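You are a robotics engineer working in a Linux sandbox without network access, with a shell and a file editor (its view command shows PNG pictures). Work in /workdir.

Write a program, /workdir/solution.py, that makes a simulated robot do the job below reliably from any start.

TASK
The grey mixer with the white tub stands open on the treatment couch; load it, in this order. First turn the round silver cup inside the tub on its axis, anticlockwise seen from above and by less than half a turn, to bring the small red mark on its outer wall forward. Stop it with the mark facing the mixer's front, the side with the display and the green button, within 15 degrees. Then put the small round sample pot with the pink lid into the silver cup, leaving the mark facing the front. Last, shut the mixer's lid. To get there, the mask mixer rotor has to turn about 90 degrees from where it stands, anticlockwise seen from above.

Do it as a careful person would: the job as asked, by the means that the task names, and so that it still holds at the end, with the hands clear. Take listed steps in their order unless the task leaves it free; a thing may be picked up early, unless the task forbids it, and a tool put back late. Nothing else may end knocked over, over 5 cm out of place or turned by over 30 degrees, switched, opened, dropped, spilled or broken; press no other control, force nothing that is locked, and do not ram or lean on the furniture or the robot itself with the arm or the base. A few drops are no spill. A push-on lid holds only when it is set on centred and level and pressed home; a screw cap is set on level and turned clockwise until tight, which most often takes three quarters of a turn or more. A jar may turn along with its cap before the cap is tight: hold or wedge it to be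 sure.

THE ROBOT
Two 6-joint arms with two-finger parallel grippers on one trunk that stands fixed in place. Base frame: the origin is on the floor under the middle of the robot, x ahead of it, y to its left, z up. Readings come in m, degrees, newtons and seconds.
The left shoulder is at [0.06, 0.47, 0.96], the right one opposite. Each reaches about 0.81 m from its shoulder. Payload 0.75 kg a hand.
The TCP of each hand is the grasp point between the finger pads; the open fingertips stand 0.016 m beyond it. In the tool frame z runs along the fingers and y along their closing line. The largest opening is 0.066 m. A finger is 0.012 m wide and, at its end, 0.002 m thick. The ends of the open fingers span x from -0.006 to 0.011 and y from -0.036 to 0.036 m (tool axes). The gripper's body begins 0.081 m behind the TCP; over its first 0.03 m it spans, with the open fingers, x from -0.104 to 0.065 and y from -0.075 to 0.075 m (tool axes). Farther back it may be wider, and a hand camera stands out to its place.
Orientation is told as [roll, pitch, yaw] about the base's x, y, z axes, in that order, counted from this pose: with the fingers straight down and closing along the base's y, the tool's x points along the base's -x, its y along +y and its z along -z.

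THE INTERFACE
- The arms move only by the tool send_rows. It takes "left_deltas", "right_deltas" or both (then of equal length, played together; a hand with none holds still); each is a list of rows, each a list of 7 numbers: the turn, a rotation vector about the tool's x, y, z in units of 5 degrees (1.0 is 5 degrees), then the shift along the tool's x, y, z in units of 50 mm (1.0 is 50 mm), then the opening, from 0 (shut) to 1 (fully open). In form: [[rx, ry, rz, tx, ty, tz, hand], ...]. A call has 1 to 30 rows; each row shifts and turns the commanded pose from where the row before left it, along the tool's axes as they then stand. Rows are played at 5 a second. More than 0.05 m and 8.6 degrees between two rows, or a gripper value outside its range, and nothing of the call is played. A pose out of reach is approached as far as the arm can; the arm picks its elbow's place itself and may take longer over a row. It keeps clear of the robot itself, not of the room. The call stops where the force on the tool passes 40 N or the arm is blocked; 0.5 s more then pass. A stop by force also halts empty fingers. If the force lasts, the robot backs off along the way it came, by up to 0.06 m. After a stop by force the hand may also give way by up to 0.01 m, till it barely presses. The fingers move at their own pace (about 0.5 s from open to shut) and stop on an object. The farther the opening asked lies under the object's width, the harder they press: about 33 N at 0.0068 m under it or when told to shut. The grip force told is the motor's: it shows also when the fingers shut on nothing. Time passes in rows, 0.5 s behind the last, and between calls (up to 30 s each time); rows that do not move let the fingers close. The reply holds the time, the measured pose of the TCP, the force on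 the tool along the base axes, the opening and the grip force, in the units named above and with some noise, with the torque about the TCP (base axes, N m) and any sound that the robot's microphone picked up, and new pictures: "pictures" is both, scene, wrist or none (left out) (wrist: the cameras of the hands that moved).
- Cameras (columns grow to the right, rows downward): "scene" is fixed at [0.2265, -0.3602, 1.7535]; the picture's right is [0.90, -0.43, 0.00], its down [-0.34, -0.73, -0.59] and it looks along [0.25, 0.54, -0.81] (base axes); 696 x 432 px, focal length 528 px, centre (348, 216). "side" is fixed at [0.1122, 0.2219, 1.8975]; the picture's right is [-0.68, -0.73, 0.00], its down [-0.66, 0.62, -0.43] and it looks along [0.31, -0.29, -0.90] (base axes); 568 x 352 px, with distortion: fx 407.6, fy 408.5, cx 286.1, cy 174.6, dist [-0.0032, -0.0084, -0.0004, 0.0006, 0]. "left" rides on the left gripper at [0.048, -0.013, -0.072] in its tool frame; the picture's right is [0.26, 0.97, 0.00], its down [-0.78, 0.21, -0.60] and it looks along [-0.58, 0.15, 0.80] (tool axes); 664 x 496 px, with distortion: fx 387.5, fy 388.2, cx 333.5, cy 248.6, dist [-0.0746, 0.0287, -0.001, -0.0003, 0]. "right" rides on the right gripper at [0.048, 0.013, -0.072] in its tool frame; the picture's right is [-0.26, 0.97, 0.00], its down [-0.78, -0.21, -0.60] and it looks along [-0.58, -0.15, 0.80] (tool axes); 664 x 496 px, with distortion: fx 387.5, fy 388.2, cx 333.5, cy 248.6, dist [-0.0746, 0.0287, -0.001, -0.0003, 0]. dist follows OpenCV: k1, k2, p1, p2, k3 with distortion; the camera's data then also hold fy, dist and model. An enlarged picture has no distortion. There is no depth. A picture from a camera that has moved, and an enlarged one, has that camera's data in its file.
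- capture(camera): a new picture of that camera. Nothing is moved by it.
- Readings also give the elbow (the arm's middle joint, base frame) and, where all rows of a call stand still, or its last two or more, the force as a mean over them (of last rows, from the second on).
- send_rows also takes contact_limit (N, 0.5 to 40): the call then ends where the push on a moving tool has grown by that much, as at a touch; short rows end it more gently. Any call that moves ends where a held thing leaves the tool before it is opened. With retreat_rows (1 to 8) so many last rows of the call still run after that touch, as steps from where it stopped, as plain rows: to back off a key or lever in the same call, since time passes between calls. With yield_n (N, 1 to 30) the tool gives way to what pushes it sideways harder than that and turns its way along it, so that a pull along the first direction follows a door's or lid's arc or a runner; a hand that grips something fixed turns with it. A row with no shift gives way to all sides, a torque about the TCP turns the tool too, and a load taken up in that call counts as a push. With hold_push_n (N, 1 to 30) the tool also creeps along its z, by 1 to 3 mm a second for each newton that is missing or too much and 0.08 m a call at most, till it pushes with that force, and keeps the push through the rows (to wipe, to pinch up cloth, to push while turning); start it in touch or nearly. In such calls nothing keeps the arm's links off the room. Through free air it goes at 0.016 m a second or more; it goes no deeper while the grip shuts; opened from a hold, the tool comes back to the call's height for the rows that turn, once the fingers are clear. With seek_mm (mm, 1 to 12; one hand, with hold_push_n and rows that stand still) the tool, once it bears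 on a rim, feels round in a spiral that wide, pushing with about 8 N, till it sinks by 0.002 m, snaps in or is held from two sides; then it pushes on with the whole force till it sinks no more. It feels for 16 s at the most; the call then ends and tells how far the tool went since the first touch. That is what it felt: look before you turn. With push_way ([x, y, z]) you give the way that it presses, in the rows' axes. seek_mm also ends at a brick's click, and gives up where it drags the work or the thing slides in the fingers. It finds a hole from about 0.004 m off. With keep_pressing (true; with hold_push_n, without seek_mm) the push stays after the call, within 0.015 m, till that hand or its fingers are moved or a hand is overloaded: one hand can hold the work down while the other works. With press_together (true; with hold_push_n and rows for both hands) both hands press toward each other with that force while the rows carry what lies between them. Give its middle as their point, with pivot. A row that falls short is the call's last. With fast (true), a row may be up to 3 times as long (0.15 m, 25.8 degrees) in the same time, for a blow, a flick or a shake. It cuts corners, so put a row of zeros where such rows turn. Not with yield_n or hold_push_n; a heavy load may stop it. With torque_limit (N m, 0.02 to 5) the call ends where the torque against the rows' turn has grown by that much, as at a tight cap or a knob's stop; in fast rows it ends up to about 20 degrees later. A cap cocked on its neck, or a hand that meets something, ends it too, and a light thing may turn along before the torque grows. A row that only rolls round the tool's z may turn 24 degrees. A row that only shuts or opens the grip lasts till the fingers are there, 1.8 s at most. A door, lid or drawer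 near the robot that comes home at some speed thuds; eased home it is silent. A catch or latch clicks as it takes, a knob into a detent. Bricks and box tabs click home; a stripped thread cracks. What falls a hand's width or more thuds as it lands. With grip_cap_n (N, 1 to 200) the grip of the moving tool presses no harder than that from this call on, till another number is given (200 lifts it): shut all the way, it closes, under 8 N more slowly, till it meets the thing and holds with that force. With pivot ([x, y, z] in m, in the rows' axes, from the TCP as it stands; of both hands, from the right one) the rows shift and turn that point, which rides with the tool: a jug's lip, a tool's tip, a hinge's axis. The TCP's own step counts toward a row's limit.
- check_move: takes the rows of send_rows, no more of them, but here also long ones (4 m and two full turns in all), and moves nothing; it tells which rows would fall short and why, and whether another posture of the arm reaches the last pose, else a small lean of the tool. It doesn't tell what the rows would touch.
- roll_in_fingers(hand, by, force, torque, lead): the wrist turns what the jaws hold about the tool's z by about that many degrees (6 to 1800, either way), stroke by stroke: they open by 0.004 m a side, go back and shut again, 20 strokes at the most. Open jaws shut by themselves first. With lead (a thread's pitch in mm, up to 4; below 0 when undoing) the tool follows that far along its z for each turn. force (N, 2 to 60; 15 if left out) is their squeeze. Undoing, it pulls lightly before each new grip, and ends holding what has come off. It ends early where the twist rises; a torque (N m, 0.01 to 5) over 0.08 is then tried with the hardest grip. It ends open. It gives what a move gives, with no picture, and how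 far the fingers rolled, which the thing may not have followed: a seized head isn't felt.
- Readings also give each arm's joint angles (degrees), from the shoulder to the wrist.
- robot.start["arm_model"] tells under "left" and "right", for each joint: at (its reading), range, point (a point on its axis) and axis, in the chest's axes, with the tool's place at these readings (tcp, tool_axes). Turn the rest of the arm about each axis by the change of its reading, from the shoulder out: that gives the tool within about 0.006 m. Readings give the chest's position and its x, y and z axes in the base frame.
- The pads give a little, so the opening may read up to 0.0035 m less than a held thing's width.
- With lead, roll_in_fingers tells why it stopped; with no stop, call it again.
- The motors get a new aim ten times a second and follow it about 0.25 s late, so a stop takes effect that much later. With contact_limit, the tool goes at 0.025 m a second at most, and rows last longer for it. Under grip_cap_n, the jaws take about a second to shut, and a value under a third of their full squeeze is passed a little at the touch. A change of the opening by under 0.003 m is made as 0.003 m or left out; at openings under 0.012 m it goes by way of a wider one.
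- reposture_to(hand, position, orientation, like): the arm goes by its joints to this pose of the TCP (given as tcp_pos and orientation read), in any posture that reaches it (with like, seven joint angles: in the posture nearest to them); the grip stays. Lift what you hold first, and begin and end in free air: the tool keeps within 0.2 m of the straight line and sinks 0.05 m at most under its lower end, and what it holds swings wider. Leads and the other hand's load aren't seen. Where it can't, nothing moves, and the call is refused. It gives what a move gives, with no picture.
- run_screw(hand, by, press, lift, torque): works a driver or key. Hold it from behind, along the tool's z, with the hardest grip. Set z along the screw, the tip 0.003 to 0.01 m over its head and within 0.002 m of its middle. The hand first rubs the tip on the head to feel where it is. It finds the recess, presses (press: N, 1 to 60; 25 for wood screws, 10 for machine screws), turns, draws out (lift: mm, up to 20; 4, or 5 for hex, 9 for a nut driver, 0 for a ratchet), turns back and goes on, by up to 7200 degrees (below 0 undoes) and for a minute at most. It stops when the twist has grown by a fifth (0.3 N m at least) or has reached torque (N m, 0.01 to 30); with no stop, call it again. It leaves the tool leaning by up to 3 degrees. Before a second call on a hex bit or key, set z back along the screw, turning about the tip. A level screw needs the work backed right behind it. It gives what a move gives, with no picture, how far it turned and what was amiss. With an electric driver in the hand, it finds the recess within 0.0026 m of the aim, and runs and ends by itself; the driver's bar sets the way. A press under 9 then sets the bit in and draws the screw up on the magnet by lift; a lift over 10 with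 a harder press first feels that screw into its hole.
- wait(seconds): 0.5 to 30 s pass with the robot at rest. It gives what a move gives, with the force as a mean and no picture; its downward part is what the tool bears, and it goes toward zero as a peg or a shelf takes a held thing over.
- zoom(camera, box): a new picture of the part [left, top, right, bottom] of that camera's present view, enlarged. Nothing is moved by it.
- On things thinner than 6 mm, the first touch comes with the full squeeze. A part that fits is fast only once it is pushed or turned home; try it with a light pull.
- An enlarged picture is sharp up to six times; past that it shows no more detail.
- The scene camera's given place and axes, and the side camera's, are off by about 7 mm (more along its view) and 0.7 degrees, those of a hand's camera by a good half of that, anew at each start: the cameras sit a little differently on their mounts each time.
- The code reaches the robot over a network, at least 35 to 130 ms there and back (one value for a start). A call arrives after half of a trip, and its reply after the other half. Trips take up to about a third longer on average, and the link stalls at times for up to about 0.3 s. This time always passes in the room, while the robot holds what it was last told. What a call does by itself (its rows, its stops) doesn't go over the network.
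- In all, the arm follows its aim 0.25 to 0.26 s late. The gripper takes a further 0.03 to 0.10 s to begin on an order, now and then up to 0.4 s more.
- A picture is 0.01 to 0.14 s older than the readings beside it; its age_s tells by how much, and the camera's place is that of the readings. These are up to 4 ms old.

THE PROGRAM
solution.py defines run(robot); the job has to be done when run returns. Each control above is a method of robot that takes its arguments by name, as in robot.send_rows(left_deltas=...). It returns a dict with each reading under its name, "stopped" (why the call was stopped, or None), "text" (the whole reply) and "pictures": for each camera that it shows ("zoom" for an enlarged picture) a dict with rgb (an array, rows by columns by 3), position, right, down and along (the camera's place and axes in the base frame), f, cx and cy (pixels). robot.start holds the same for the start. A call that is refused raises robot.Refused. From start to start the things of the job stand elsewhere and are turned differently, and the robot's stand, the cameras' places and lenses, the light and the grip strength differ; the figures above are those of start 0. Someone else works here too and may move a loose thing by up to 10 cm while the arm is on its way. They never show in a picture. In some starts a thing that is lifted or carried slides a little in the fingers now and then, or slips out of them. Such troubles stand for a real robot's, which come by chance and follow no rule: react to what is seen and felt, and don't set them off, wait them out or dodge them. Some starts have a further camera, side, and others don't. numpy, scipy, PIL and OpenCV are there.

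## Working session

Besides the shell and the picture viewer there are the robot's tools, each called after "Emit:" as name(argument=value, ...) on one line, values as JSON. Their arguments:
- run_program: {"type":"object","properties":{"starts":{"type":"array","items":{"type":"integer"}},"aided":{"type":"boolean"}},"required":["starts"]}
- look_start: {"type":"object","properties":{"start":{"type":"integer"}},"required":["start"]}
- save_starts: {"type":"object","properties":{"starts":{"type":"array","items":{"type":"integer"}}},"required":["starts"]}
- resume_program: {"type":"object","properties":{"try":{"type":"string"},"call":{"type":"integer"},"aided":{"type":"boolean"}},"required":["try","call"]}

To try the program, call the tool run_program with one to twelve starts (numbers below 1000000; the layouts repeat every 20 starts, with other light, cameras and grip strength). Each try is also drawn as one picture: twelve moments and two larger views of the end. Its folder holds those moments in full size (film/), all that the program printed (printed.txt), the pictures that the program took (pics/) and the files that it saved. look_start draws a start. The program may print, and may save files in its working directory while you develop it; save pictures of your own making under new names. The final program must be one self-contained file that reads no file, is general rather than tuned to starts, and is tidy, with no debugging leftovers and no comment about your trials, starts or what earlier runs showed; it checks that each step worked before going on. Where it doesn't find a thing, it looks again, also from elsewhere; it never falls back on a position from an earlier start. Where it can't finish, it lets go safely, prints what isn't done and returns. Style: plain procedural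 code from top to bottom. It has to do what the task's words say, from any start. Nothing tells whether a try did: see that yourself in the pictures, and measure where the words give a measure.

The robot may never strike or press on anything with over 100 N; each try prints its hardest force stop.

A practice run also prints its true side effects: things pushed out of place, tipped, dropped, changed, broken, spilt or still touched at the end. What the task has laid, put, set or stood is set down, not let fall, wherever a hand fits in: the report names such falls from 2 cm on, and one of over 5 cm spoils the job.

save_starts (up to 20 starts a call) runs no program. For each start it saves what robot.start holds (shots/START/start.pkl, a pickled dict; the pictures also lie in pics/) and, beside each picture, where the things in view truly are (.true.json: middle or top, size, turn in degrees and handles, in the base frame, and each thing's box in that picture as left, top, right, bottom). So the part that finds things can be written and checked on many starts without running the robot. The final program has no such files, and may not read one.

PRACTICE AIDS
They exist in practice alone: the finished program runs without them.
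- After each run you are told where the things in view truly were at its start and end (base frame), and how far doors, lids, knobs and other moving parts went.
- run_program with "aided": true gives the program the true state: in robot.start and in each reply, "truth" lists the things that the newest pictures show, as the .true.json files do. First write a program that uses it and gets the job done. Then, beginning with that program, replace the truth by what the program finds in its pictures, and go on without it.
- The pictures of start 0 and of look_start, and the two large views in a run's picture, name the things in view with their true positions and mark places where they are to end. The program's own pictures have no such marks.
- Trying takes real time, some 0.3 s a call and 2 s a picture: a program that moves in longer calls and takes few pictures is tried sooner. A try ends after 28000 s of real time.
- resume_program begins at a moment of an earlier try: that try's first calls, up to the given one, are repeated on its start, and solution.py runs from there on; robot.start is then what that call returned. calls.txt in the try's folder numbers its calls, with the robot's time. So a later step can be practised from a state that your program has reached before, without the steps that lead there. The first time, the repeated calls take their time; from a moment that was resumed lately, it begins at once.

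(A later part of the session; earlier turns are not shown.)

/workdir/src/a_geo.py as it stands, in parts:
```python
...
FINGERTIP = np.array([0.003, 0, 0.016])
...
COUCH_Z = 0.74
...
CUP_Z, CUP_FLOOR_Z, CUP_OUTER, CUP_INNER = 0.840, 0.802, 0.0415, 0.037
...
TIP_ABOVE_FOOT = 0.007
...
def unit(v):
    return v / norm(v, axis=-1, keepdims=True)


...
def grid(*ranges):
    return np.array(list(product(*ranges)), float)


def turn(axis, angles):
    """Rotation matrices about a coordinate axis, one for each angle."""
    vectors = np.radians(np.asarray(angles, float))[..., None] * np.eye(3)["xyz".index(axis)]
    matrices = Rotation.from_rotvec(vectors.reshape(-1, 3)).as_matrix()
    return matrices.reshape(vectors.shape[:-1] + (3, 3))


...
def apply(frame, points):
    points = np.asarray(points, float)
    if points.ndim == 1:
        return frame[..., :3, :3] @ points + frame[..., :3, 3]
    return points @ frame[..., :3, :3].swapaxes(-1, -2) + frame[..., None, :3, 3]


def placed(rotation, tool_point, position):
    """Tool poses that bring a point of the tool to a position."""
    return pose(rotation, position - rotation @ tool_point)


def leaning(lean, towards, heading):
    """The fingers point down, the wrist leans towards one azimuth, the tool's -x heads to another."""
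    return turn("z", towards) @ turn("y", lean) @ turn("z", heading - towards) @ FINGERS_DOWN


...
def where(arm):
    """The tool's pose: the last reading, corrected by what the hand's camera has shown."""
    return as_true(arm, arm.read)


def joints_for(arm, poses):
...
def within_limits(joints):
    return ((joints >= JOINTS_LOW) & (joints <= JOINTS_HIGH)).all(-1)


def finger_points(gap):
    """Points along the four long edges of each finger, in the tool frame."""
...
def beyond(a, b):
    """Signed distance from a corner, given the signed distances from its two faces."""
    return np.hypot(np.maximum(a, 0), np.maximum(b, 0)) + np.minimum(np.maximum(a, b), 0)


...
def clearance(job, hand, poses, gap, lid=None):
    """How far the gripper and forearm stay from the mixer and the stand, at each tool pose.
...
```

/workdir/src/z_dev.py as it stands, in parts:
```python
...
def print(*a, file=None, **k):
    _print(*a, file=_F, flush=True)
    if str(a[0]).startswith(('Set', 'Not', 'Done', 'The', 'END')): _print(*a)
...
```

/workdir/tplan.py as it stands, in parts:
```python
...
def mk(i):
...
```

```bash
cd /workdir && cat > t_5b.py <<'E'
from tplan import *
np.set_printoptions(precision=1,suppress=True,linewidth=170)
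s,job,foot=mk(5)
print(s['arm_model']['left']['range'])
arm=job.arms['left']
for d in (0,.008,.016):
  arm.offset=np.array([-.64,.77,0])*d
  for hover in (0.008,0.012,0.016,0.02,0.025,0.03):
    best=None
    L,H,S,T=grid(np.arange(15,46,2.5),np.r_[np.arange(110,160,5),np.arange(290,340,5)],np.arange(-0.02,0.0121,0.004),[-0.008,-0.004,0,0.004,0.008]).T
    L=np.where(H>200,-L,L)
    R=job.mixer[:3,:3]@leaning(L,H,H)
    u=unit(arm.shoulder[:2]-job.mixer[:2,3]);w=np.array([-u[1],u[0]])
    feet=np.c_[job.mixer[:2,3]+S[:,None]*u+T[:,None]*w,np.full(len(L),CUP_FLOOR_Z+hover)]
    raised=TIP_ABOVE_FOOT+0.005*abs(np.sin(np.radians(L)))
    P=placed(R,FINGERTIP-[0,0,.005],feet+np.outer(raised+.005,[0,0,1]))
    q=joints_for(arm,P);ok=within_limits(q)&(np.hypot(S,T)<0.0185)
    P,q,L,H,S,T=P[ok],q[ok],L[ok],H[ok],S[ok],T[ok]
    cl=clearance(job,'left',P,.038)
    pts=apply(inv(job.mixer),apply(P,np.concatenate(finger_points(.038))))
    cup=beyond(abs(norm(pts[...,:2],axis=-1)-0.039)-0.0025,pts[...,2]-CUP_Z).min(1)
    for bmin in (20,28):
        sc=np.where(q[:,2]>=bmin,np.minimum(cl,cup),-1);k=sc.argmax()
        print('d',d,'hover',hover,'bmin',bmin,'cl %.1f cup %.1f'%(cl[k]*1e3,cup[k]*1e3),'L',L[k],'H',H[k],'S %.3f T %.3f'%(S[k],T[k]),'bend %.0f'%q[k,2])
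E
OMP_NUM_THREADS=1 python t_5b.py
```

```text
[[-175.0, 175.0], [-104.0, 70.0], [0.0, 0.0], [2.0, 178.0], [-175.0, 175.0], [-105.0, 126.0], [-175.0, 175.0]]
d 0 hover 0.008 bmin 20 cl 4.7 cup 0.6 L 25.0 H 120.0 S -0.008 T 0.000 bend 22
d 0 hover 0.008 bmin 28 cl 2.6 cup 0.4 L 27.5 H 120.0 S -0.008 T 0.000 bend 29
d 0 hover 0.012 bmin 20 cl 6.6 cup 2.9 L 27.5 H 110.0 S -0.012 T 0.004 bend 21
d 0 hover 0.012 bmin 28 cl 4.1 cup 2.4 L 30.0 H 145.0 S -0.012 T -0.004 bend 30
d 0 hover 0.016 bmin 20 cl 10.6 cup 4.9 L 27.5 H 110.0 S -0.012 T 0.004 bend 20
d 0 hover 0.016 bmin 28 cl 4.7 cup 4.0 L 30.0 H 145.0 S -0.012 T -0.004 bend 29
d 0 hover 0.02 bmin 20 cl 6.6 cup 6.0 L 32.5 H 110.0 S -0.012 T 0.004 bend 33
d 0 hover 0.02 bmin 28 cl 6.6 cup 6.0 L 32.5 H 110.0 S -0.012 T 0.004 bend 33
d 0 hover 0.025 bmin 20 cl 8.0 cup 8.1 L 27.5 H 110.0 S -0.008 T 0.004 bend 23
d 0 hover 0.025 bmin 28 cl 7.0 cup 6.4 L 32.5 H 110.0 S -0.012 T 0.004 bend 32
d 0 hover 0.03 bmin 20 cl 9.6 cup 9.4 L 27.5 H 110.0 S -0.008 T 0.004 bend 23
d 0 hover 0.03 bmin 28 cl 8.1 cup 7.9 L 30.0 H 115.0 S -0.012 T 0.004 bend 29
d 0.008 hover 0.008 bmin 20 cl 2.6 cup 0.4 L 27.5 H 120.0 S -0.008 T 0.000 bend 22
d 0.008 hover 0.008 bmin 28 cl 0.1 cup -0.5 L 30.0 H 120.0 S -0.008 T 0.000 bend 29
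d 0.008 hover 0.012 bmin 20 cl 4.1 cup 2.8 L 30.0 H 110.0 S -0.012 T 0.004 bend 20
d 0.008 hover 0.012 bmin 28 cl 1.4 cup 2.1 L 32.5 H 115.0 S -0.012 T 0.004 bend 30
d 0.008 hover 0.016 bmin 20 cl 8.1 cup 4.2 L 30.0 H 110.0 S -0.012 T 0.004 bend 20
d 0.008 hover 0.016 bmin 28 cl 4.5 cup 3.2 L 32.5 H 115.0 S -0.012 T 0.004 bend 30
d 0.008 hover 0.02 bmin 20 cl 6.6 cup 6.0 L 32.5 H 110.0 S -0.012 T 0.004 bend 27
d 0.008 hover 0.02 bmin 28 cl 5.2 cup 5.5 L 32.5 H 115.0 S -0.012 T 0.004 bend 29
d 0.008 hover 0.025 bmin 20 cl 7.0 cup 6.4 L 32.5 H 110.0 S -0.012 T 0.004 bend 26
d 0.008 hover 0.025 bmin 28 cl 5.7 cup 5.9 L 32.5 H 115.0 S -0.012 T 0.004 bend 29
d 0.008 hover 0.03 bmin 20 cl 8.1 cup 7.9 L 30.0 H 115.0 S -0.012 T 0.004 bend 22
d 0.008 hover 0.03 bmin 28 cl 7.2 cup 7.2 L 35.0 H 115.0 S -0.016 T 0.004 bend 31
d 0.016 hover 0.008 bmin 20 cl 0.1 cup -0.5 L 30.0 H 120.0 S -0.008 T 0.000 bend 22
d 0.016 hover 0.008 bmin 28 cl -2.0 cup -1.4 L 35.0 H 140.0 S -0.016 T -0.008 bend 29
d 0.016 hover 0.012 bmin 20 cl 1.4 cup 2.1 L 32.5 H 115.0 S -0.012 T 0.004 bend 23
d 0.016 hover 0.012 bmin 28 cl 0.5 cup -0.9 L 32.5 H 120.0 S -0.008 T 0.004 bend 29
d 0.016 hover 0.016 bmin 20 cl 4.5 cup 3.2 L 32.5 H 115.0 S -0.012 T 0.004 bend 23
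d 0.016 hover 0.016 bmin 28 cl 2.6 cup 2.7 L 35.0 H 120.0 S -0.016 T 0.004 bend 28
d 0.016 hover 0.02 bmin 20 cl 5.2 cup 5.5 L 32.5 H 115.0 S -0.012 T 0.004 bend 23
d 0.016 hover 0.02 bmin 28 cl 3.2 cup 3.6 L 37.5 H 115.0 S -0.016 T 0.004 bend 32
d 0.016 hover 0.025 bmin 20 cl 5.7 cup 5.9 L 32.5 H 115.0 S -0.012 T 0.004 bend 22
d 0.016 hover 0.025 bmin 28 cl 4.1 cup 4.3 L 35.0 H 110.0 S -0.008 T 0.008 bend 29
d 0.016 hover 0.03 bmin 20 cl 7.2 cup 7.2 L 35.0 H 115.0 S -0.016 T 0.004 bend 25
d 0.016 hover 0.03 bmin 28 cl 8.6 cup 6.9 L 37.5 H 110.0 S -0.016 T 0.008 bend 28
```

```bash
cd /workdir && cat > t_5c.py <<'E'
from tplan import *
np.set_printoptions(precision=1,suppress=True,linewidth=170)
s,job,foot=mk(5)
arm=job.arms['right']
for tiltmax in (0,6,12):
 for u in (-0.08,-0.07):
  for v in (0.11,0.125,0.14,0.155,0.17,0.19,0.21):
    L,H,Y=grid(np.arange(-60,61,5),np.arange(0,360,5),sorted({-tiltmax,0,tiltmax})).T
    R=job.mixer[:3,:3]@leaning(L,H,H)@turn('x',Y)
    feet=apply(job.mixer,[u,v,COUCH_Z])
    raised=TIP_ABOVE_FOOT+0.005*abs(np.sin(np.radians(L)))
    P=placed(R,FINGERTIP-[0,0,.005],feet+np.outer(raised+.005,[0,0,1]))
    q=joints_for(arm,P);ok=within_limits(q)
    if not ok.any(): continue
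    P,q,L,H,Y=P[ok],q[ok],L[ok],H[ok],Y[ok]
    cl=clearance(job,'right',P,.05)
    k=cl.argmax()
    print('tilt',tiltmax,'u',u,'v',v,'cl %.1f'%(cl[k]*1e3),'L',L[k],'H',H[k],'Y',Y[k],'q',q[k])
E
OMP_NUM_THREADS=1 python t_5c.py
```

```text
tilt 0 u -0.08 v 0.11 cl -4.6 L -15.0 H 85.0 Y 0.0 q [ 54.2  77.4  25.9   8.5  64.  -33.7]
tilt 0 u -0.08 v 0.125 cl -1.8 L -55.0 H 5.0 Y 0.0 q [ 71.3  77.5  41.9 -65.7  55.3 104.1]
tilt 0 u -0.08 v 0.14 cl 6.0 L 55.0 H 190.0 Y 0.0 q [ 71.4  77.9  42.  -67.2  51.3 -77.4]
tilt 0 u -0.08 v 0.155 cl 7.3 L 35.0 H 200.0 Y 0.0 q [  66.3   77.8   31.4  -32.8   49.9 -116.9]
tilt 0 u -0.08 v 0.17 cl 8.0 L -35.0 H 35.0 Y 0.0 q [ 64.1  76.8  32.8 -24.8  41.7  43.6]
tilt 0 u -0.08 v 0.19 cl 12.8 L -40.0 H 45.0 Y 0.0 q [ 63.6  76.7  35.2 -23.   31.7  34.3]
tilt 0 u -0.08 v 0.21 cl 16.9 L -45.0 H 55.0 Y 0.0 q [ 62.5  77.9  35.2 -13.7  22.8  18. ]
tilt 0 u -0.07 v 0.11 cl -4.5 L -20.0 H 85.0 Y 0.0 q [ 52.5  74.6  32.6  12.7  56.4 -38.1]
tilt 0 u -0.07 v 0.125 cl -3.4 L 50.0 H 185.0 Y 0.0 q [ 69.6  77.8  39.1 -58.5  54.3 -82.9]
tilt 0 u -0.07 v 0.14 cl 1.9 L -35.0 H 15.0 Y 0.0 q [ 65.1  78.   30.4 -33.6  52.6  66.4]
tilt 0 u -0.07 v 0.155 cl 2.5 L -40.0 H 20.0 Y 0.0 q [ 66.1  77.8  33.  -39.7  46.5  68.2]
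tilt 0 u -0.07 v 0.17 cl 4.2 L 35.0 H 215.0 Y 0.0 q [  63.5   77.3   32.6  -24.5   41.2 -137.1]
tilt 0 u -0.07 v 0.19 cl 7.7 L 40.0 H 225.0 Y 0.0 q [  62.9   77.2   34.9  -22.4   31.2 -146.7]
tilt 6 u -0.08 v 0.11 cl -4.0 L -15.0 H 75.0 Y 6.0 q [ 57.   73.6  33.8  -1.4  56.5 -16.6]
tilt 6 u -0.08 v 0.125 cl -0.9 L -45.0 H 355.0 Y -6.0 q [ 69.3  77.4  36.4 -50.9  56.6  97.6]
tilt 6 u -0.08 v 0.14 cl 6.0 L 55.0 H 190.0 Y 0.0 q [ 71.4  77.9  42.  -67.2  51.3 -77.4]
tilt 6 u -0.08 v 0.155 cl 10.0 L 35.0 H 210.0 Y -6.0 q [  66.4   77.7   31.8  -33.6   49.7 -124.3]
tilt 6 u -0.08 v 0.17 cl 10.7 L 35.0 H 220.0 Y -6.0 q [  65.4   77.5   32.2  -29.1   44.1 -136.3]
tilt 6 u -0.08 v 0.19 cl 17.9 L -40.0 H 50.0 Y 6.0 q [ 64.6  77.7  33.3 -27.8  34.3  35.1]
tilt 6 u -0.08 v 0.21 cl 18.4 L -50.0 H 55.0 Y 6.0 q [ 64.8  77.4  39.2 -43.7  19.7  48.4]
tilt 6 u -0.07 v 0.11 cl -4.2 L -15.0 H 90.0 Y 6.0 q [ 54.8  75.9  29.3   4.2  59.2 -36.1]
tilt 6 u -0.07 v 0.125 cl -3.4 L 50.0 H 185.0 Y 0.0 q [ 69.6  77.8  39.1 -58.5  54.3 -82.9]
tilt 6 u -0.07 v 0.14 cl 3.7 L -35.0 H 5.0 Y -6.0 q [ 65.1  77.4  31.7 -34.4  51.6  75.4]
tilt 6 u -0.07 v 0.155 cl 6.3 L -40.0 H 30.0 Y 6.0 q [ 66.1  77.4  34.  -40.3  45.4  61.3]
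tilt 6 u -0.07 v 0.17 cl 8.2 L -40.0 H 40.0 Y 6.0 q [ 64.9  76.9  34.9 -35.6  38.7  49.5]
tilt 6 u -0.07 v 0.19 cl 11.1 L -45.0 H 50.0 Y 6.0 q [ 64.1  76.5  38.2 -36.8  27.   43.9]
tilt 6 u -0.07 v 0.21 cl -21.8 L 50.0 H 260.0 Y -6.0 q [ 56.8  77.9  39.   41.1  18.1 125.4]
tilt 12 u -0.08 v 0.11 cl -3.7 L -10.0 H 100.0 Y 12.0 q [ 57.5  74.2  32.6  -2.6  57.8 -40.4]
tilt 12 u -0.08 v 0.125 cl -1.8 L -55.0 H 5.0 Y 0.0 q [ 71.3  77.5  41.9 -65.7  55.3 104.1]
tilt 12 u -0.08 v 0.14 cl 6.6 L -40.0 H 355.0 Y -12.0 q [ 67.7  75.6  38.3 -45.5  49.   93.9]
tilt 12 u -0.08 v 0.155 cl 10.1 L -40.0 H 40.0 Y 12.0 q [ 67.1  75.5  38.5 -43.6  43.1  58. ]
tilt 12 u -0.08 v 0.17 cl 14.8 L 35.0 H 230.0 Y -12.0 q [  65.6   76.8   34.3  -31.5   42.2 -142. ]
tilt 12 u -0.08 v 0.19 cl 17.9 L 40.0 H 235.0 Y -12.0 q [  65.7   77.6   34.9  -34.3   34.8 -142.1]
tilt 12 u -0.08 v 0.21 cl 22.4 L -50.0 H 60.0 Y 12.0 q [ 65.6  77.9  38.6 -49.5  21.7  51.2]
tilt 12 u -0.07 v 0.11 cl -3.8 L -10.0 H 100.0 Y 12.0 q [ 56.6  76.1  28.7  -2.3  59.7 -41.4]
tilt 12 u -0.07 v 0.125 cl -3.4 L 50.0 H 185.0 Y 0.0 q [ 69.6  77.8  39.1 -58.5  54.3 -82.9]
tilt 12 u -0.07 v 0.14 cl 6.0 L -30.0 H 355.0 Y -12.0 q [ 64.   77.6  30.1 -28.8  52.4  79.6]
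tilt 12 u -0.07 v 0.155 cl 8.0 L -40.0 H 40.0 Y 12.0 q [ 66.1  76.6  36.2 -42.4  43.5  55.9]
tilt 12 u -0.07 v 0.17 cl 9.2 L 40.0 H 225.0 Y -12.0 q [  66.    77.5   35.1  -40.3   40.5 -129.5]
tilt 12 u -0.07 v 0.19 cl 14.8 L -45.0 H 55.0 Y 12.0 q [ 65.   77.3  37.2 -41.8  29.1  45.4]
tilt 12 u -0.07 v 0.21 cl 8.8 L 45.0 H 220.0 Y 12.0 q [  61.3   78.    36.6   -9.8   19.6 -155.9]
```

```bash
cd /workdir && grep -n -B12 -A8 'stopped in\|heard' runs/010_start13/full.txt | cut -c1-250 | head -70
```

```text
10-      #10 t26.2 r n2 [0.4271, -0.054, 0.9202] F [10.3, 11.7, -3.7] g 0.04 0.0 q [49, 42, 0, 52, -3, 82, -105] R 180.0 L 85.0 P [0.523, 0.227, 0.749]  
11-      #11 t27.0 r n1 [0.4266, -0.0543, 0.9312] F [11.6, 13.2, -3.2] g 0.04 0.0 q [50, 41, 0, 52, -3, 82, -105] R 180.0 L 85.0 P [0.523, 0.227, 0.749]  
12-   align #12 right near n63 s0.79 off [-1.3, -1.6, -0.4] tw [-0.6, -3.0, -0.5] jump [-1.3, -1.6, -4.4] lid 85 M [0.4392, -0.0549] [0.44, -0.05, 0.8] 85.0
13-      #13 t28.8 r n4 [0.4322, -0.0481, 0.8832] F [2.2, 3.3, 6.2] g 0.04 0.0 q [49, 43, 0, 56, -3, 75, -104] R 180.0 L 85.0 P [0.523, 0.227, 0.749]  
14-      #14 t29.8 r n1 [0.4348, -0.0529, 0.8696] F [-14.6, -15.1, -2.0] g 0.04 0.0 q [49, 45, 0, 56, -3, 75, -104] R 180.0 L 85.0 P [0.523, 0.227, 0.749]  
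15-      #15 t30.8 r n2 [0.4359, -0.0544, 0.8707] F [4.5, 5.9, -5.2] g 0.04 0.0 q [49, 45, 0, 56, -3, 75, -105] R 180.0 L 85.0 P [0.523, 0.227, 0.749]  
16-      #16 t31.6 r n1 [0.437, -0.0543, 0.8712] F [0.2, 1.1, -6.3] g 0.04 0.0 q [49, 45, 0, 56, -3, 75, -105] R 180.0 L 85.0 P [0.523, 0.227, 0.749]  
17-   align #17 right near n48 s0.87 off [-1.0, -0.4, 0.1] tw [-1.1, -2.6, -0.4] jump [0.3, 1.2, 0.5] lid 85 M [0.4392, -0.0549] [0.44, -0.05, 0.8] 85.0
18-      #18 t33.4 r n4 [0.4351, -0.0499, 0.8475] F [3.7, 4.4, 6.3] g 0.04 0.0 q [49, 45, 0, 59, -3, 69, -104] R 180.0 L 85.0 P [0.523, 0.227, 0.749]  
19-      #19 t34.2 r n1 [0.434, -0.0508, 0.8433] F [0.7, 1.7, 3.7] g 0.04 0.0 q [49, 46, 0, 60, -3, 69, -104] R 180.0 L 85.0 P [0.523, 0.227, 0.749]  
20-      #20 t35.4 r n2 [0.4355, -0.0534, 0.8408] F [-15.6, -17.9, 0.5] g 0.04 0.1 q [49, 46, 0, 59, -3, 69, -104] R 180.0 L 85.0 P [0.523, 0.227, 0.749]  
21-      #21 t36.4 r n2 [0.4353, -0.0546, 0.8387] F [17.7, 20.4, -2.4] g 0.04 0.0 q [49, 46, 0, 60, -3, 69, -104] R 180.0 L 85.0 P [0.523, 0.227, 0.749]  
22:      #22 t37.2 r n4 [0.4384, -0.0526, 0.8399] F [2.3, 2.3, 0.4] g 0.0532 0.1 q [49, 46, 0, 60, -3, 68, -105] R 183.1 L 84.8 P [0.523, 0.227, 0.749] stopped in row 1 (right hand): the force on the tool passed its limit at 40 N (the readings are fr
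23:Setback (turn the cup's mark to the front): the right hand was stopped: stopped in row 1 (right hand): the force on the tool passed its limit at 40 N (the readings are from after the stop); the commanded pose is now the measured one
24-Traceback (most recent call last):
25-  File "solution.py", line 1176, in g
26-    r = f(*a, **k)
27-  File "solution.py", line 989, in swing_cup
28-    set_gap(job, hand, FULL_GAP)
29-    ~~~~~~~^^^^^^^^^^^^^^^^^^^^^
30-  File "solution.py", line 801, in set_gap
31-    follow(job, hand, [where(arm)] * 4, grip_cap_n=force)
32-    ~~~~~~^^^^^^^^^^^^^^^^^^^^^^^^^^^^^^^^^^^^^^^^^^^^^^^
33-  File "solution.py", line 763, in follow
34-    raise Setback(f"the {hand} hand was stopped: {stopped}")
35:<run_path>.Setback: the right hand was stopped: stopped in row 1 (right hand): the force on the tool passed its limit at 40 N (the readings are from after the stop); the commanded pose is now the measured one
36-      #23 t38.6 r n4 [0.4379, -0.0523, 0.8398] F [3.2, 3.5, 1.0] g 0.04 0.0 q [49, 46, 0, 60, -3, 68, -105] R 183.1 L 84.8 P [0.523, 0.227, 0.749]  stops so far: 1, the hardest at 40 N
37-      #24 t40.6 r n7 [0.4326, -0.0561, 0.9127] F [-0.4, -0.8, -8.2] g 0.04 0.0 q [49, 41, 0, 54, -3, 79, -105] R 183.1 L 84.8 P [0.523, 0.227, 0.749]  stops so far: 1, the hardest at 40 N
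38-      #25 t47.3 r n30 [0.3541, -0.4548, 1.1796] F [15.3, 2.0, 9.0] g 0.04 0.1 q [2, -8, 0, 76, 1, 111, -14] R 183.1 L 84.8 P [0.523, 0.227, 0.749]  stops so far: 1, the hardest at 40 N
39-      #26 t48.5 r n3 [0.3205, -0.4809, 1.1885] F [13.5, -0.4, 9.5] g 0.04 0.1 q [-3, -13, 0, 79, 2, 114, -3] R 183.1 L 84.8 P [0.523, 0.227, 0.749]  stops so far: 1, the hardest at 40 N
40-      #27 t52.7 r n18 [0.3869, 0.0077, 1.0394] F [-11.7, -21.7, -6.7] g 0.066 0.2 q [61, 34, 0, 46, -16, 80, 162] R 183.1 L 84.8 P [0.523, 0.227, 0.749]  stops so far: 1, the hardest at 40 N
41-   align #28 right far n107 s0.72 off [0.0, 0.0, 2.8] tw [-0.5, -3.1, -0.9] jump [1.0, 0.4, 2.7] lid 85 M [0.4415, -0.0551] [0.44, -0.051, 0.8] 84.8
42-MARK #29 94.5 true 93.1
43-SWING right 3.0 3 28.5 lean  8@ 181 hd 156 cl  9 b 48 r-106 z0.843
--
125-      #109 t204.0 r n3 [0.361, -0.0322, 1.0413] F [0.3, 1.9, -6.1] g 0.066 0.0 q [52, 22, 0, 65, 8, 74, 94] R 271.6 L 84.8 P [0.452, -0.061, 0.812]  stops so far: 1, the hardest at 40 N
126-   align #110 right far n141 s0.74 off [2.4, -0.7, -1.4] tw [-1.5, -2.5, -1.0] jump [0.0, -0.2, -0.1] lid 85 M [0.4415, -0.0551] [0.441, -0.051, 0.8] 84.8
127-MARK #111 181.5 true 181.60000000000002
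128-LID
129-      #112 t209.4 r n15 [0.5575, -0.1906, 1.0175] F [-19.7, -3.7, -1.1] g 0.0 25.9 q [10, 35, 0, 69, 70, 76, -7] R 271.6 L 84.8 P [0.452, -0.061, 0.812]  stops so far: 1, the hardest at 40 N
130-      #113 t210.2 r n1 [0.5582, -0.1959, 1.0136] F [20.0, 4.5, -1.9] g 0.0 25.5 q [10, 35, 0, 70, 69, 76, -7] R 271.6 L 84.8 P [0.452, -0.061, 0.812]  stops so far: 1, the hardest at 40 N
131-      #114 t211.0 r n1 [0.5534, -0.1978, 1.0227] F [13.4, 3.4, -3.8] g 0.0 26.0 q [10, 33, 0, 70, 68, 76, -6] R 271.6 L 84.8 P [0.452, -0.061, 0.812]  stops so far: 1, the hardest at 40 N
132-      #115 t212.0 r n2 [0.5542, -0.1983, 1.0281] F [-0.2, -0.7, -7.5] g 0.0 26.2 q [10, 33, 0, 70, 68, 76, -6] R 271.6 L 84.8 P [0.452, -0.061, 0.812]  stops so far: 1, the hardest at 40 N
133-      #116 t213.6 r n5 [0.5489, -0.1264, 1.0342] F [-20.3, -7.8, -1.1] g 0.0 25.6 q [18, 35, 0, 65, 68, 70, -1] R 271.6 L 84.8 P [0.452, -0.061, 0.812]  stops so far: 1, the hardest at 40 N
134-      #117 t214.4 r n1 [0.5523, -0.1251, 1.0283] F [-22.2, -5.4, -2.6] g 0.0 25.7 q [18, 36, 0, 64, 68, 70, -1] R 271.6 L 84.8 P [0.452, -0.061, 0.812]  stops so far: 1, the hardest at 40 N
135-      #118 t221.0 r n30 [0.4174, -0.1195, 0.974] F [3.5, 1.6, 5.4] g 0.0 25.9 q [33, 17, 0, 89, 34, 59, 19] R 271.6 L 23.5 P [0.452, -0.061, 0.812]  stops so far: 1, the hardest at 40 N
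136-      #119 t226.8 r n26 [0.4002, -0.1133, 0.9264] F [-11.5, -10.0, -1.9] g 0.0 25.8 q [39, 21, 0, 88, 20, 59, 30] R 271.6 L 2.1 P [0.452, -0.061, 0.812]  stops so far: 1, the hardest at 40 N
137:      #120 t228.6 r n7 [0.4015, -0.113, 0.9213] F [-1.7, -0.5, -0.1] g 0.0 25.9 q [39, 22, 0, 88, 21, 58, 29] R 271.6 L -0.0 P [0.452, -0.061, 0.812] stopped in row 6 (right hand): the force on the tool changed by as much as was asked; the comman
138-      #121 t230.2 r n5 [0.4036, -0.1278, 0.9823] F [0.0, 0.5, -8.7] g 0.0 26.0 q [37, 18, 0, 82, 19, 70, 32] R 271.6 L -0.0 P [0.452, -0.061, 0.812]  stops so far: 1, the hardest at 40 N
139-     reach miss [2.5, -1.0, -6.5] 7.1
140-      #122 t232.6 r n9 [0.3337, -0.2018, 1.0443] F [11.9, 8.8, 5.0] g 0.066 0.0 q [34, -7, 0, 105, 21, 64, -29] R 271.6 L -0.0 P [0.452, -0.061, 0.812]  stops so far: 1, the hardest at 40 N
141-   align #123 right far n67 s0.75 off [-3.1, -3.5, -3.4] tw [-2.0, -2.1, -1.0] jump [-5.5, -2.8, -2.0] lid 0 M [0.4415, -0.0551] [0.441, -0.051, 0.8] -0.0
142-      #124 t239.5 r n11 [0.3167, -0.4798, 1.184] F [1.1, 0.1, -8.5] g 0.066 0.1 q [-3, -15, 0, 81, 1, 112, -3] R 271.6 L -0.0 P [0.452, -0.061, 0.812]  stops so far: 1, the hardest at 40 N
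143-Done.
144-END t=240 calls=124 cpu=30
```

```bash
cd /workdir && grep -n -B26 -A34 'stopped in' runs/010_start7/full.txt | cut -c1-210 | head -70
```

```text
84-CARRY left 6.2 lean 10@ 140 hd 140 cl 26 b 45 r 166 z0.760 -> lean 10@  20 hd  20 cl 38 b 55 r -69 z0.763 [0.34939733 0.03996084 0.74      ]
85-      #82 t177.0 l n30 [0.4183, 0.0313, 0.8344] F [-14.5, 18.7, 1.3] g 0.0558 0.0 q [52, 46, 0, 60, -3, 66, -160] R 268.8 L 85.0 P [0.425, 0.008, 0.749]  
86-      #83 t177.8 l n1 [0.4227, 0.0291, 0.8334] F [-10.0, 13.8, 2.1] g 0.0558 0.0 q [52, 46, 0, 60, -4, 65, -166] R 268.8 L 85.0 P [0.425, 0.008, 0.749]  
87-      #84 t178.6 l n1 [0.4224, 0.0242, 0.8372] F [-13.6, 20.4, 0.3] g 0.0558 0.0 q [52, 47, 0, 59, -4, 66, -166] R 268.8 L 85.0 P [0.425, 0.008, 0.749]  
88-POT #85 [0.4282, 0.0093, 0.7461] [0.425, 0.008, 0.749] 0 ['40/0.82p']
89-      #86 t180.6 l n5 [0.4239, 0.0163, 0.789] F [-12.3, 17.7, 4.0] g 0.0558 0.2 q [52, 52, 0, 57, -4, 61, -166] R 268.8 L 85.0 P [0.425, 0.008, 0.749]  
90-      #87 t181.4 l n1 [0.4267, 0.0121, 0.7891] F [-14.7, 22.0, 2.6] g 0.0558 0.0 q [52, 53, 0, 56, -4, 61, -165] R 268.8 L 85.0 P [0.425, 0.008, 0.749]  
91-      #88 t182.4 l n2 [0.4272, 0.0119, 0.7923] F [-5.4, 8.7, -0.9] g 0.0558 0.1 q [52, 53, 0, 55, -4, 62, -165] R 268.8 L 85.0 P [0.425, 0.008, 0.749]  
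92-      #89 t183.5 l n2 [0.4265, 0.0112, 0.7924] F [3.8, -3.5, -3.7] g 0.0558 0.1 q [52, 53, 0, 55, -4, 63, -165] R 268.8 L 85.0 P [0.425, 0.008, 0.749]  
93-POT #90 [0.4273, 0.0092, 0.7472] [0.425, 0.008, 0.749] 0 ['39/0.82p']
94-      #91 t185.3 l n4 [0.4234, 0.0151, 0.7596] F [4.0, -4.2, 5.0] g 0.0558 0.0 q [52, 56, 0, 57, -5, 59, -165] R 268.8 L 85.0 P [0.425, 0.008, 0.749]  
95-      #92 t186.1 l n1 [0.4235, 0.0144, 0.7573] F [-6.5, 9.6, 3.9] g 0.0558 0.1 q [52, 56, 0, 57, -4, 59, -165] R 268.8 L 85.0 P [0.425, 0.008, 0.749]  
96-      #93 t187.2 l n2 [0.4234, 0.014, 0.7573] F [-0.6, 1.2, -6.3] g 0.0558 0.0 q [52, 56, 0, 57, -4, 59, -165] R 268.8 L 85.0 P [0.425, 0.008, 0.749]  
97-      #94 t188.0 l n1 [0.4238, 0.0138, 0.7589] F [7.1, -8.3, -7.0] g 0.0558 0.1 q [53, 56, 0, 56, -5, 59, -165] R 268.8 L 85.0 P [0.425, 0.008, 0.749]  
98-      #95 t190.8 l n4 [0.4247, 0.0128, 0.7623] F [6.7, -7.5, -0.4] g 0.0295 12.9 q [53, 56, 0, 56, -5, 60, -165] R 268.8 L 85.0 P [0.425, 0.008, 0.75]  
99-      #96 t192.0 l n3 [0.4231, 0.0121, 0.7878] F [12.5, -17.3, -7.6] g 0.0295 12.5 q [53, 53, 0, 56, -4, 62, -165] R 268.8 L 85.0 P [0.424, 0.007, 0.776]  
100-      #97 t193.8 l n6 [0.4167, 0.0155, 0.8508] F [14.4, -19.2, -4.6] g 0.0295 13.1 q [53, 47, 0, 56, -4, 68, -165] R 268.8 L 85.0 P [0.417, 0.011, 0.839]  
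101-      #98 t200.6 l n30 [0.3578, 0.0402, 0.8918] F [9.5, -11.6, -3.4] g 0.0295 13.3 q [53, 41, 0, 59, 5, 83, 35] R 268.8 L 85.0 P [0.351, 0.036, 0.881]  
102-      #99 t202.9 l n8 [0.3653, 0.0468, 0.8713] F [-14.4, 17.0, 0.6] g 0.0295 12.3 q [51, 43, 0, 60, 7, 82, 69] R 268.8 L 85.0 P [0.359, 0.041, 0.86]  
103-      #100 t203.7 l n1 [0.3695, 0.0465, 0.8645] F [2.8, -4.3, 6.2] g 0.0295 12.8 q [51, 43, 0, 60, 7, 81, 69] R 268.8 L 85.0 P [0.363, 0.041, 0.853]  
104-      #101 t205.3 l n5 [0.3615, 0.0462, 0.8119] F [2.5, -3.7, 5.3] g 0.0295 13.0 q [51, 47, 0, 64, 7, 73, 69] R 268.8 L 85.0 P [0.356, 0.04, 0.801]  
105-      #102 t206.5 l n3 [0.3546, 0.046, 0.7827] F [3.2, -3.8, 5.9] g 0.0295 13.1 q [52, 48, 0, 67, 8, 69, 69] R 268.8 L 85.0 P [0.349, 0.04, 0.772]  
106-      #103 t208.3 l n6 [0.3547, 0.0428, 0.7608] F [-13.3, 19.4, 16.7] g 0.0295 13.1 q [52, 51, 0, 66, 8, 67, 68] R 268.8 L 85.0 P [0.349, 0.037, 0.749]  
107-      #104 t209.3 l n2 [0.3562, 0.0409, 0.759] F [-15.4, 21.7, 21.8] g 0.0299 14.0 q [52, 52, 0, 66, 8, 67, 68] R 268.8 L 85.0 P [0.35, 0.035, 0.749]  
108-      #105 t210.6 l n3 [0.3564, 0.0412, 0.7572] F [-7.3, 10.6, 23.0] g 0.0295 13.1 q [52, 52, 0, 66, 8, 66, 68] R 268.8 L 85.0 P [0.351, 0.035, 0.749]  
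109-      #106 t211.4 l n1 [0.3561, 0.0413, 0.7563] F [-4.6, 6.9, 21.7] g 0.0295 13.1 q [52, 52, 0, 66, 8, 66, 68] R 268.8 L 85.0 P [0.351, 0.035, 0.749]  
110:      #107 t212.2 l n4 [0.3559, 0.0408, 0.7536] F [-1.3, 1.6, -1.0] g 0.0403 0.0 q [52, 52, 0, 66, 8, 66, 68] R 268.8 L 85.0 P [0.351, 0.035, 0.749] stopped in row 1 (left hand): the force on the tool passe
111:Setback (put the sample pot into the cup): the left hand was stopped: stopped in row 1 (left hand): the force on the tool passed its limit at 40 N (the readings are from after the stop); the commanded pose 
112-Traceback (most recent call last):
113-  File "solution.py", line 1061, in load_pot
114-    set_down(job, plan.hand, plan.put)
115-    ~~~~~~~~^^^^^^^^^^^^^^^^^^^^^^^^^^
116-  File "solution.py", line 1045, in set_down
117-    set_gap(job, hand, arm.gap + (0.008 if into_cup else 0.02))
118-    ~~~~~~~^^^^^^^^^^^^^^^^^^^^^^^^^^^^^^^^^^^^^^^^^^^^^^^^^^^^
119-  File "solution.py", line 801, in set_gap
120-    follow(job, hand, [where(arm)] * 4, grip_cap_n=force)
121-    ~~~~~~^^^^^^^^^^^^^^^^^^^^^^^^^^^^^^^^^^^^^^^^^^^^^^^
122-  File "solution.py", line 763, in follow
123-    raise Setback(f"the {hand} hand was stopped: {stopped}")
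124:<run_path>.Setback: the left hand was stopped: stopped in row 1 (left hand): the force on the tool passed its limit at 40 N (the readings are from after the stop); the commanded pose is now the measured one
125-      #108 t213.6 l n4 [0.3559, 0.0413, 0.7536] F [-1.6, 1.1, -0.5] g 0.0389 0.0 q [52, 52, 0, 66, 8, 66, 68] R 268.8 L 85.0 P [0.351, 0.035, 0.749]  stops so far: 1, the hardest at 40 N
126-      #109 t215.6 l n7 [0.3614, 0.0434, 0.825] F [-1.8, 0.7, -8.2] g 0.0389 0.0 q [51, 47, 0, 61, 7, 77, 69] R 268.8 L 85.0 P [0.351, 0.035, 0.749]  stops so far: 1, the hardest at 40 N
127-      #110 t219.8 l n18 [0.2934, 0.4518, 1.2179] F [11.1, -1.7, 11.1] g 0.0389 0.0 q [3, -16, 0, 75, 1, 119, 4] R 268.8 L 85.0 P [0.351, 0.035, 0.749]  stops so far: 1, the hardest at 40 N
128-      #111 t220.9 l n2 [0.3012, 0.4738, 1.1948] F [1.6, -1.2, 6.8] g 0.0389 0.1 q [-1, -16, 0, 80, 0, 116, -1] R 268.8 L 85.0 P [0.351, 0.035, 0.749]  stops so far: 1, the hardest at 40 N
129-      #112 t224.1 r n13 [0.3201, -0.125, 1.03] F [-14.1, -17.6, -8.2] g 0.0655 0.1 q [51, 23, 0, 63, 2, 104, 37] R 268.8 L 85.0 P [0.351, 0.035, 0.749]  stops so far: 1, the hardest at 40 N
130-   align #113 right far n143 s0.73 off [0.0, 0.0, -0.0] tw [-1.5, -1.0, -0.6] jump [1.3, -5.6, -1.6] lid 85 M [0.3862, -0.1519] [0.39, -0.15, 0.8] 85.0
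131-POT #114 None [0.351, 0.035, 0.749] 0 ['15/0.32']
132-      #115 t226.8 r n5 [0.3342, -0.1916, 1.0245] F [13.6, 12.2, 5.3] g 0.0655 0.1 q [41, 9, 0, 84, 7, 90, -3] R 268.8 L 85.0 P [0.351, 0.035, 0.749]  stops so far: 1, the hardest at 40 N
133-   align #116 right far n122 s0.81 off [-1.6, -1.8, -1.2] tw [-1.3, -1.1, -0.1] jump [-1.6, -1.8, -1.2] lid 85 M [0.3862, -0.1519] [0.39, -0.15, 0.8] 85.0
134-POT #117 None [0.351, 0.035, 0.749] 0 ['12/0.26p']
135-      #118 t230.5 r n11 [0.308, -0.4775, 1.1817] F [1.2, 0.3, -8.5] g 0.0655 0.1 q [-3, -16, 0, 83, 1, 112, -2] R 268.8 L 85.0 P [0.351, 0.035, 0.749]  stops so far: 1, the hardest at 40 N
136-      #119 t235.2 l n20 [0.3465, -0.0683, 0.9804] F [-12.4, 18.3, -2.1] g 0.0659 0.0 q [55, 33, 0, 64, 24, 55, 85] R 268.8 L 85.0 P [0.351, 0.035, 0.749]  stops so far: 1, the hardest at 40 N
137-      #120 t236.5 l n3 [0.3363, -0.0862, 1.0229] F [-1.6, 3.9, -7.0] g 0.0659 0.1 q [57, 33, 0, 56, 22, 59, 90] R 268.8 L 85.0 P [0.351, 0.035, 0.749]  stops so far: 1, the hardest at 40 N
138-   align #121 left far n137 s0.84 off [-2.1, -1.6, 8.5] tw [-3.4, 0.1, -0.8] jump [-1.3, -0.6, -1.1] lid 85 M [0.3862, -0.1519] [0.39, -0.15, 0.8] 85.0
139-      #122 t238.8 l n5 [0.3926, 0.0429, 0.9712] F [14.4, -16.3, -0.2] g 0.0659 0.1 q [44, 26, 0, 73, 24, 64, 79] R 268.8 L 85.0 P [0.351, 0.035, 0.749]  stops so far: 1, the hardest at 40 N
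140-POT #123 [0.3464, 0.0378, 0.7445] [0.351, 0.035, 0.749] 0 ['41/0.86p', '25/0.51', '23/0.49', '19/0.58']
141-CARRY right 1.7 lean  5@ 230 hd 230 cl 31 b 44 r-169 z0.768 -> lean  5@ 140 hd 140 cl 11 b 81 r -91 z0.825 None
142-      #124 t245.0 l n15 [0.2963, 0.462, 1.2176] F [6.0, -1.2, -1.5] g 0.0659 0.1 q [0, -15, 0, 74, 2, 120, 1] R 268.8 L 85.0 P [0.351, 0.035, 0.749]  stops so far: 1, the hardest at 40 N
143-      #125 t245.8 l n1 [0.3036, 0.4727, 1.1959] F [12.6, -1.2, 12.0] g 0.0659 0.1 q [0, -16, 0, 80, 0, 116, 0] R 268.8 L 85.0 P [0.351, 0.035, 0.749]  stops so far: 1, the hardest at 40 N
144-      #126 t252.6 r n30 [0.3514, -0.0748, 1.0323] F [-14.4, -18.2, -8.4] g 0.0554 0.2 q [53, 25, 0, 59, 0, 92, -147] R 268.8 L 85.0 P [0.351, 0.035, 0.749]  stops so far: 1, the hardest at 40 N
145-      #127 t255.2 r n10 [0.3388, 0.0367, 0.8599] F [3.3, 6.3, 6.1] g 0.0554 0.0 q [61, 49, 0, 49, 0, 76, -167] R 268.8 L 85.0 P [0.351, 0.035, 0.749]  stops so far: 1, the hardest at 40 N
146-      #128 t256.0 r n1 [0.3379, 0.0305, 0.8387] F [14.2, 26.3, -2.0] g 0.0554 0.0 q [60, 49, 0, 53, 0, 72, -168] R 268.8 L 85.0 P [0.351, 0.035, 0.749]  stops so far: 1, the hardest at 40 N
147-      #129 t257.1 r n2 [0.3422, 0.0307, 0.8541] F [7.0, 13.2, -4.0] g 0.0554 0.0 q [60, 48, 0, 53, 0, 72, -168] R 268.8 L 85.0 P [0.351, 0.035, 0.749]  stops so far: 1, the hardest at 40 N
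148-      #130 t257.9 r n1 [0.3429, 0.0318, 0.8577] F [-2.6, -4.7, -8.6] g 0.0554 0.0 q [60, 48, 0, 53, 0, 73, -168] R 268.8 L 85.0 P [0.351, 0.035, 0.749]  stops so far: 1, the hardest at 40 N
149-POT #131 [0.3473, 0.0319, 0.7373] [0.351, 0.035, 0.749] 0 ['44/0.91p']
150-      #132 t260.3 r n7 [0.3438, 0.0346, 0.7956] F [0.0, 0.6, 4.0] g 0.0554 0.1 q [60, 52, 0, 56, 0, 64, -168] R 268.8 L 85.0 P [0.351, 0.035, 0.749]  stops so far: 1, the hardest at 40 N
151-      #133 t261.1 r n1 [0.3467, 0.0299, 0.7902] F [4.8, 8.4, 4.6] g 0.0554 0.0 q [59, 53, 0, 57, 0, 64, -169] R 268.8 L 85.0 P [0.351, 0.035, 0.749]  stops so far: 1, the hardest at 40 N
152-POT #134 [0.3479, 0.0324, 0.7382] [0.351, 0.035, 0.749] 0 ['41/0.85p']
153-      #135 t262.7 r n3 [0.3475, 0.0302, 0.7605] F [-12.0, -21.2, 3.9] g 0.0554 0.0 q [60, 56, 0, 57, 0, 60, -169] R 268.8 L 85.0 P [0.351, 0.035, 0.749]  stops so far: 1, the hardest at 40 N
```

```bash
cd /workdir && ls runs/010_start7 | head -50; head -c 1500 runs/010_start7/calls.txt; echo; cat t_fr.py | head -60
```

```text
calls.txt
film
film.png
full.txt
log.pkl
o004_align.jpg
o005_mark.jpg
o011_align.jpg
o014_align.jpg
o025_align.jpg
o034_align.jpg
o035_mark.jpg
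o039_align.jpg
o041_pot.jpg
o044_pot.jpg
o046_pot.jpg
o069_pot.jpg
o076_pot.jpg
o081_pot.jpg
o085_pot.jpg
o090_pot.jpg
o113_align.jpg
o114_pot.jpg
o116_align.jpg
o117_pot.jpg
o121_align.jpg
o123_pot.jpg
o131_pot.jpg
o134_pot.jpg
o143_align.jpg
o146_align.jpg
o153_align.jpg
o154_pot.jpg
o155_align.jpg
o156_mark.jpg
o167_align.jpg
pics
printed.txt
solution.py
1 0.5 s capture
2 0.7 s capture
3 9.6 s send_rows
4 9.7 s capture
5 10.4 s zoom
6 19.2 s send_rows
7 21.5 s send_rows
8 22.5 s send_rows
9 23.5 s send_rows
10 24.3 s send_rows
11 24.4 s capture
12 26.1 s send_rows
13 27.1 s send_rows
14 27.2 s capture
15 29.0 s send_rows
16 30.1 s send_rows
17 30.9 s send_rows
18 31.7 s send_rows
19 37.9 s send_rows
20 41.0 s send_rows
21 42.8 s send_rows
22 44.0 s send_rows
23 46.2 s send_rows
24 47.0 s send_rows
25 47.1 s capture
26 49.1 s send_rows
27 50.2 s send_rows
28 57.2 s send_rows
29 60.4 s send_rows
30 62.3 s send_rows
31 63.7 s send_rows
32 65.1 s send_rows
33 67.5 s send_rows
34 67.7 s capture
35 68.4 s zoom
36 75.1 s send_rows
37 78.3 s send_rows
38 83.0 s send_rows
39 83.1 s capture
40 85.8 s send_rows
41 85.9 s capture
42 94.2 s send_rows
43 95.0 s send_rows
44 95.2 s capture
45 97.2 s send_rows
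46 97.3 s capture
47 98.8 s send_rows
48 99.6 s send_rows
49 100.6 s send_rows
50 101.4 s send_rows
51 104.3 s send_rows
52 105.5 s send_rows
53 107.3 s send_rows
54 109.1 s send_rows
55 109.9 s send_rows
56 111.0 s send_rows
57 112.0 s send_rows
58 113.6 s send_rows
59 115.2 s send_rows
60 117.0 s send_rows
61 118.0 s send_rows
62 119.1 s send_rows
63 120.6 s send_rows
64 122.2 s send_rows
65 124.2 s send_rows
66 125.8 s send_rows
67 127.9 s send_rows
68 129.4 s send_rows
69 129.5 s capture
70 135.9 s send_rows
71 136.7 s send_rows
72 143.5 s send_rows
73 148.5 s send_rows
74 149.3 s send_rows
75 150.2 s send_rows
76 150.3 s capture
7
import pickle,numpy as np,cv2
H=150;W=260
im=np.full((H*6,W*6,3),255,np.uint8)
for r,st in enumerate((0,9,14)):
    L=pickle.load(open(f'runs/008_start{st}/fr.pkl','rb'))
    for hi,h in enumerate(('left','right')):
        E=[e for e in L if e[1]==h];c=np.array([e[2] for e in E]);q=np.array([e[3] for e in E])
        for j in range(6):
            x0,y0=j*W,(2*r+hi)*H
            cv2.line(im,(x0,y0+H//2),(x0+W,y0+H//2),(200,200,200));cv2.rectangle(im,(x0,y0),(x0+W,y0+H),(0,0,0))
            for y in(-1,1):cv2.line(im,(x0,y0+H//2+35*y),(x0+W,y0+H//2+35*y),(230,230,230))
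            for k in range(len(E)):
                d=c[k,j]-c[k-1,j]
                cv2.circle(im,(x0+5+int(k*2.6),int(y0+H//2-35*(c[k,j]-q[k,j]))),2,(0,0,255) if d>0 else (255,0,0),-1)
        out=[]
        for p in range(3):
            lag=(c-q)[32*p:32*p+32]
            out.append(np.round((lag[[1,11]].mean(0)-lag[[3,21]].mean(0))/2,2))
        print(st,h,*out)
cv2.imwrite('/tmp/m.png',im)
```

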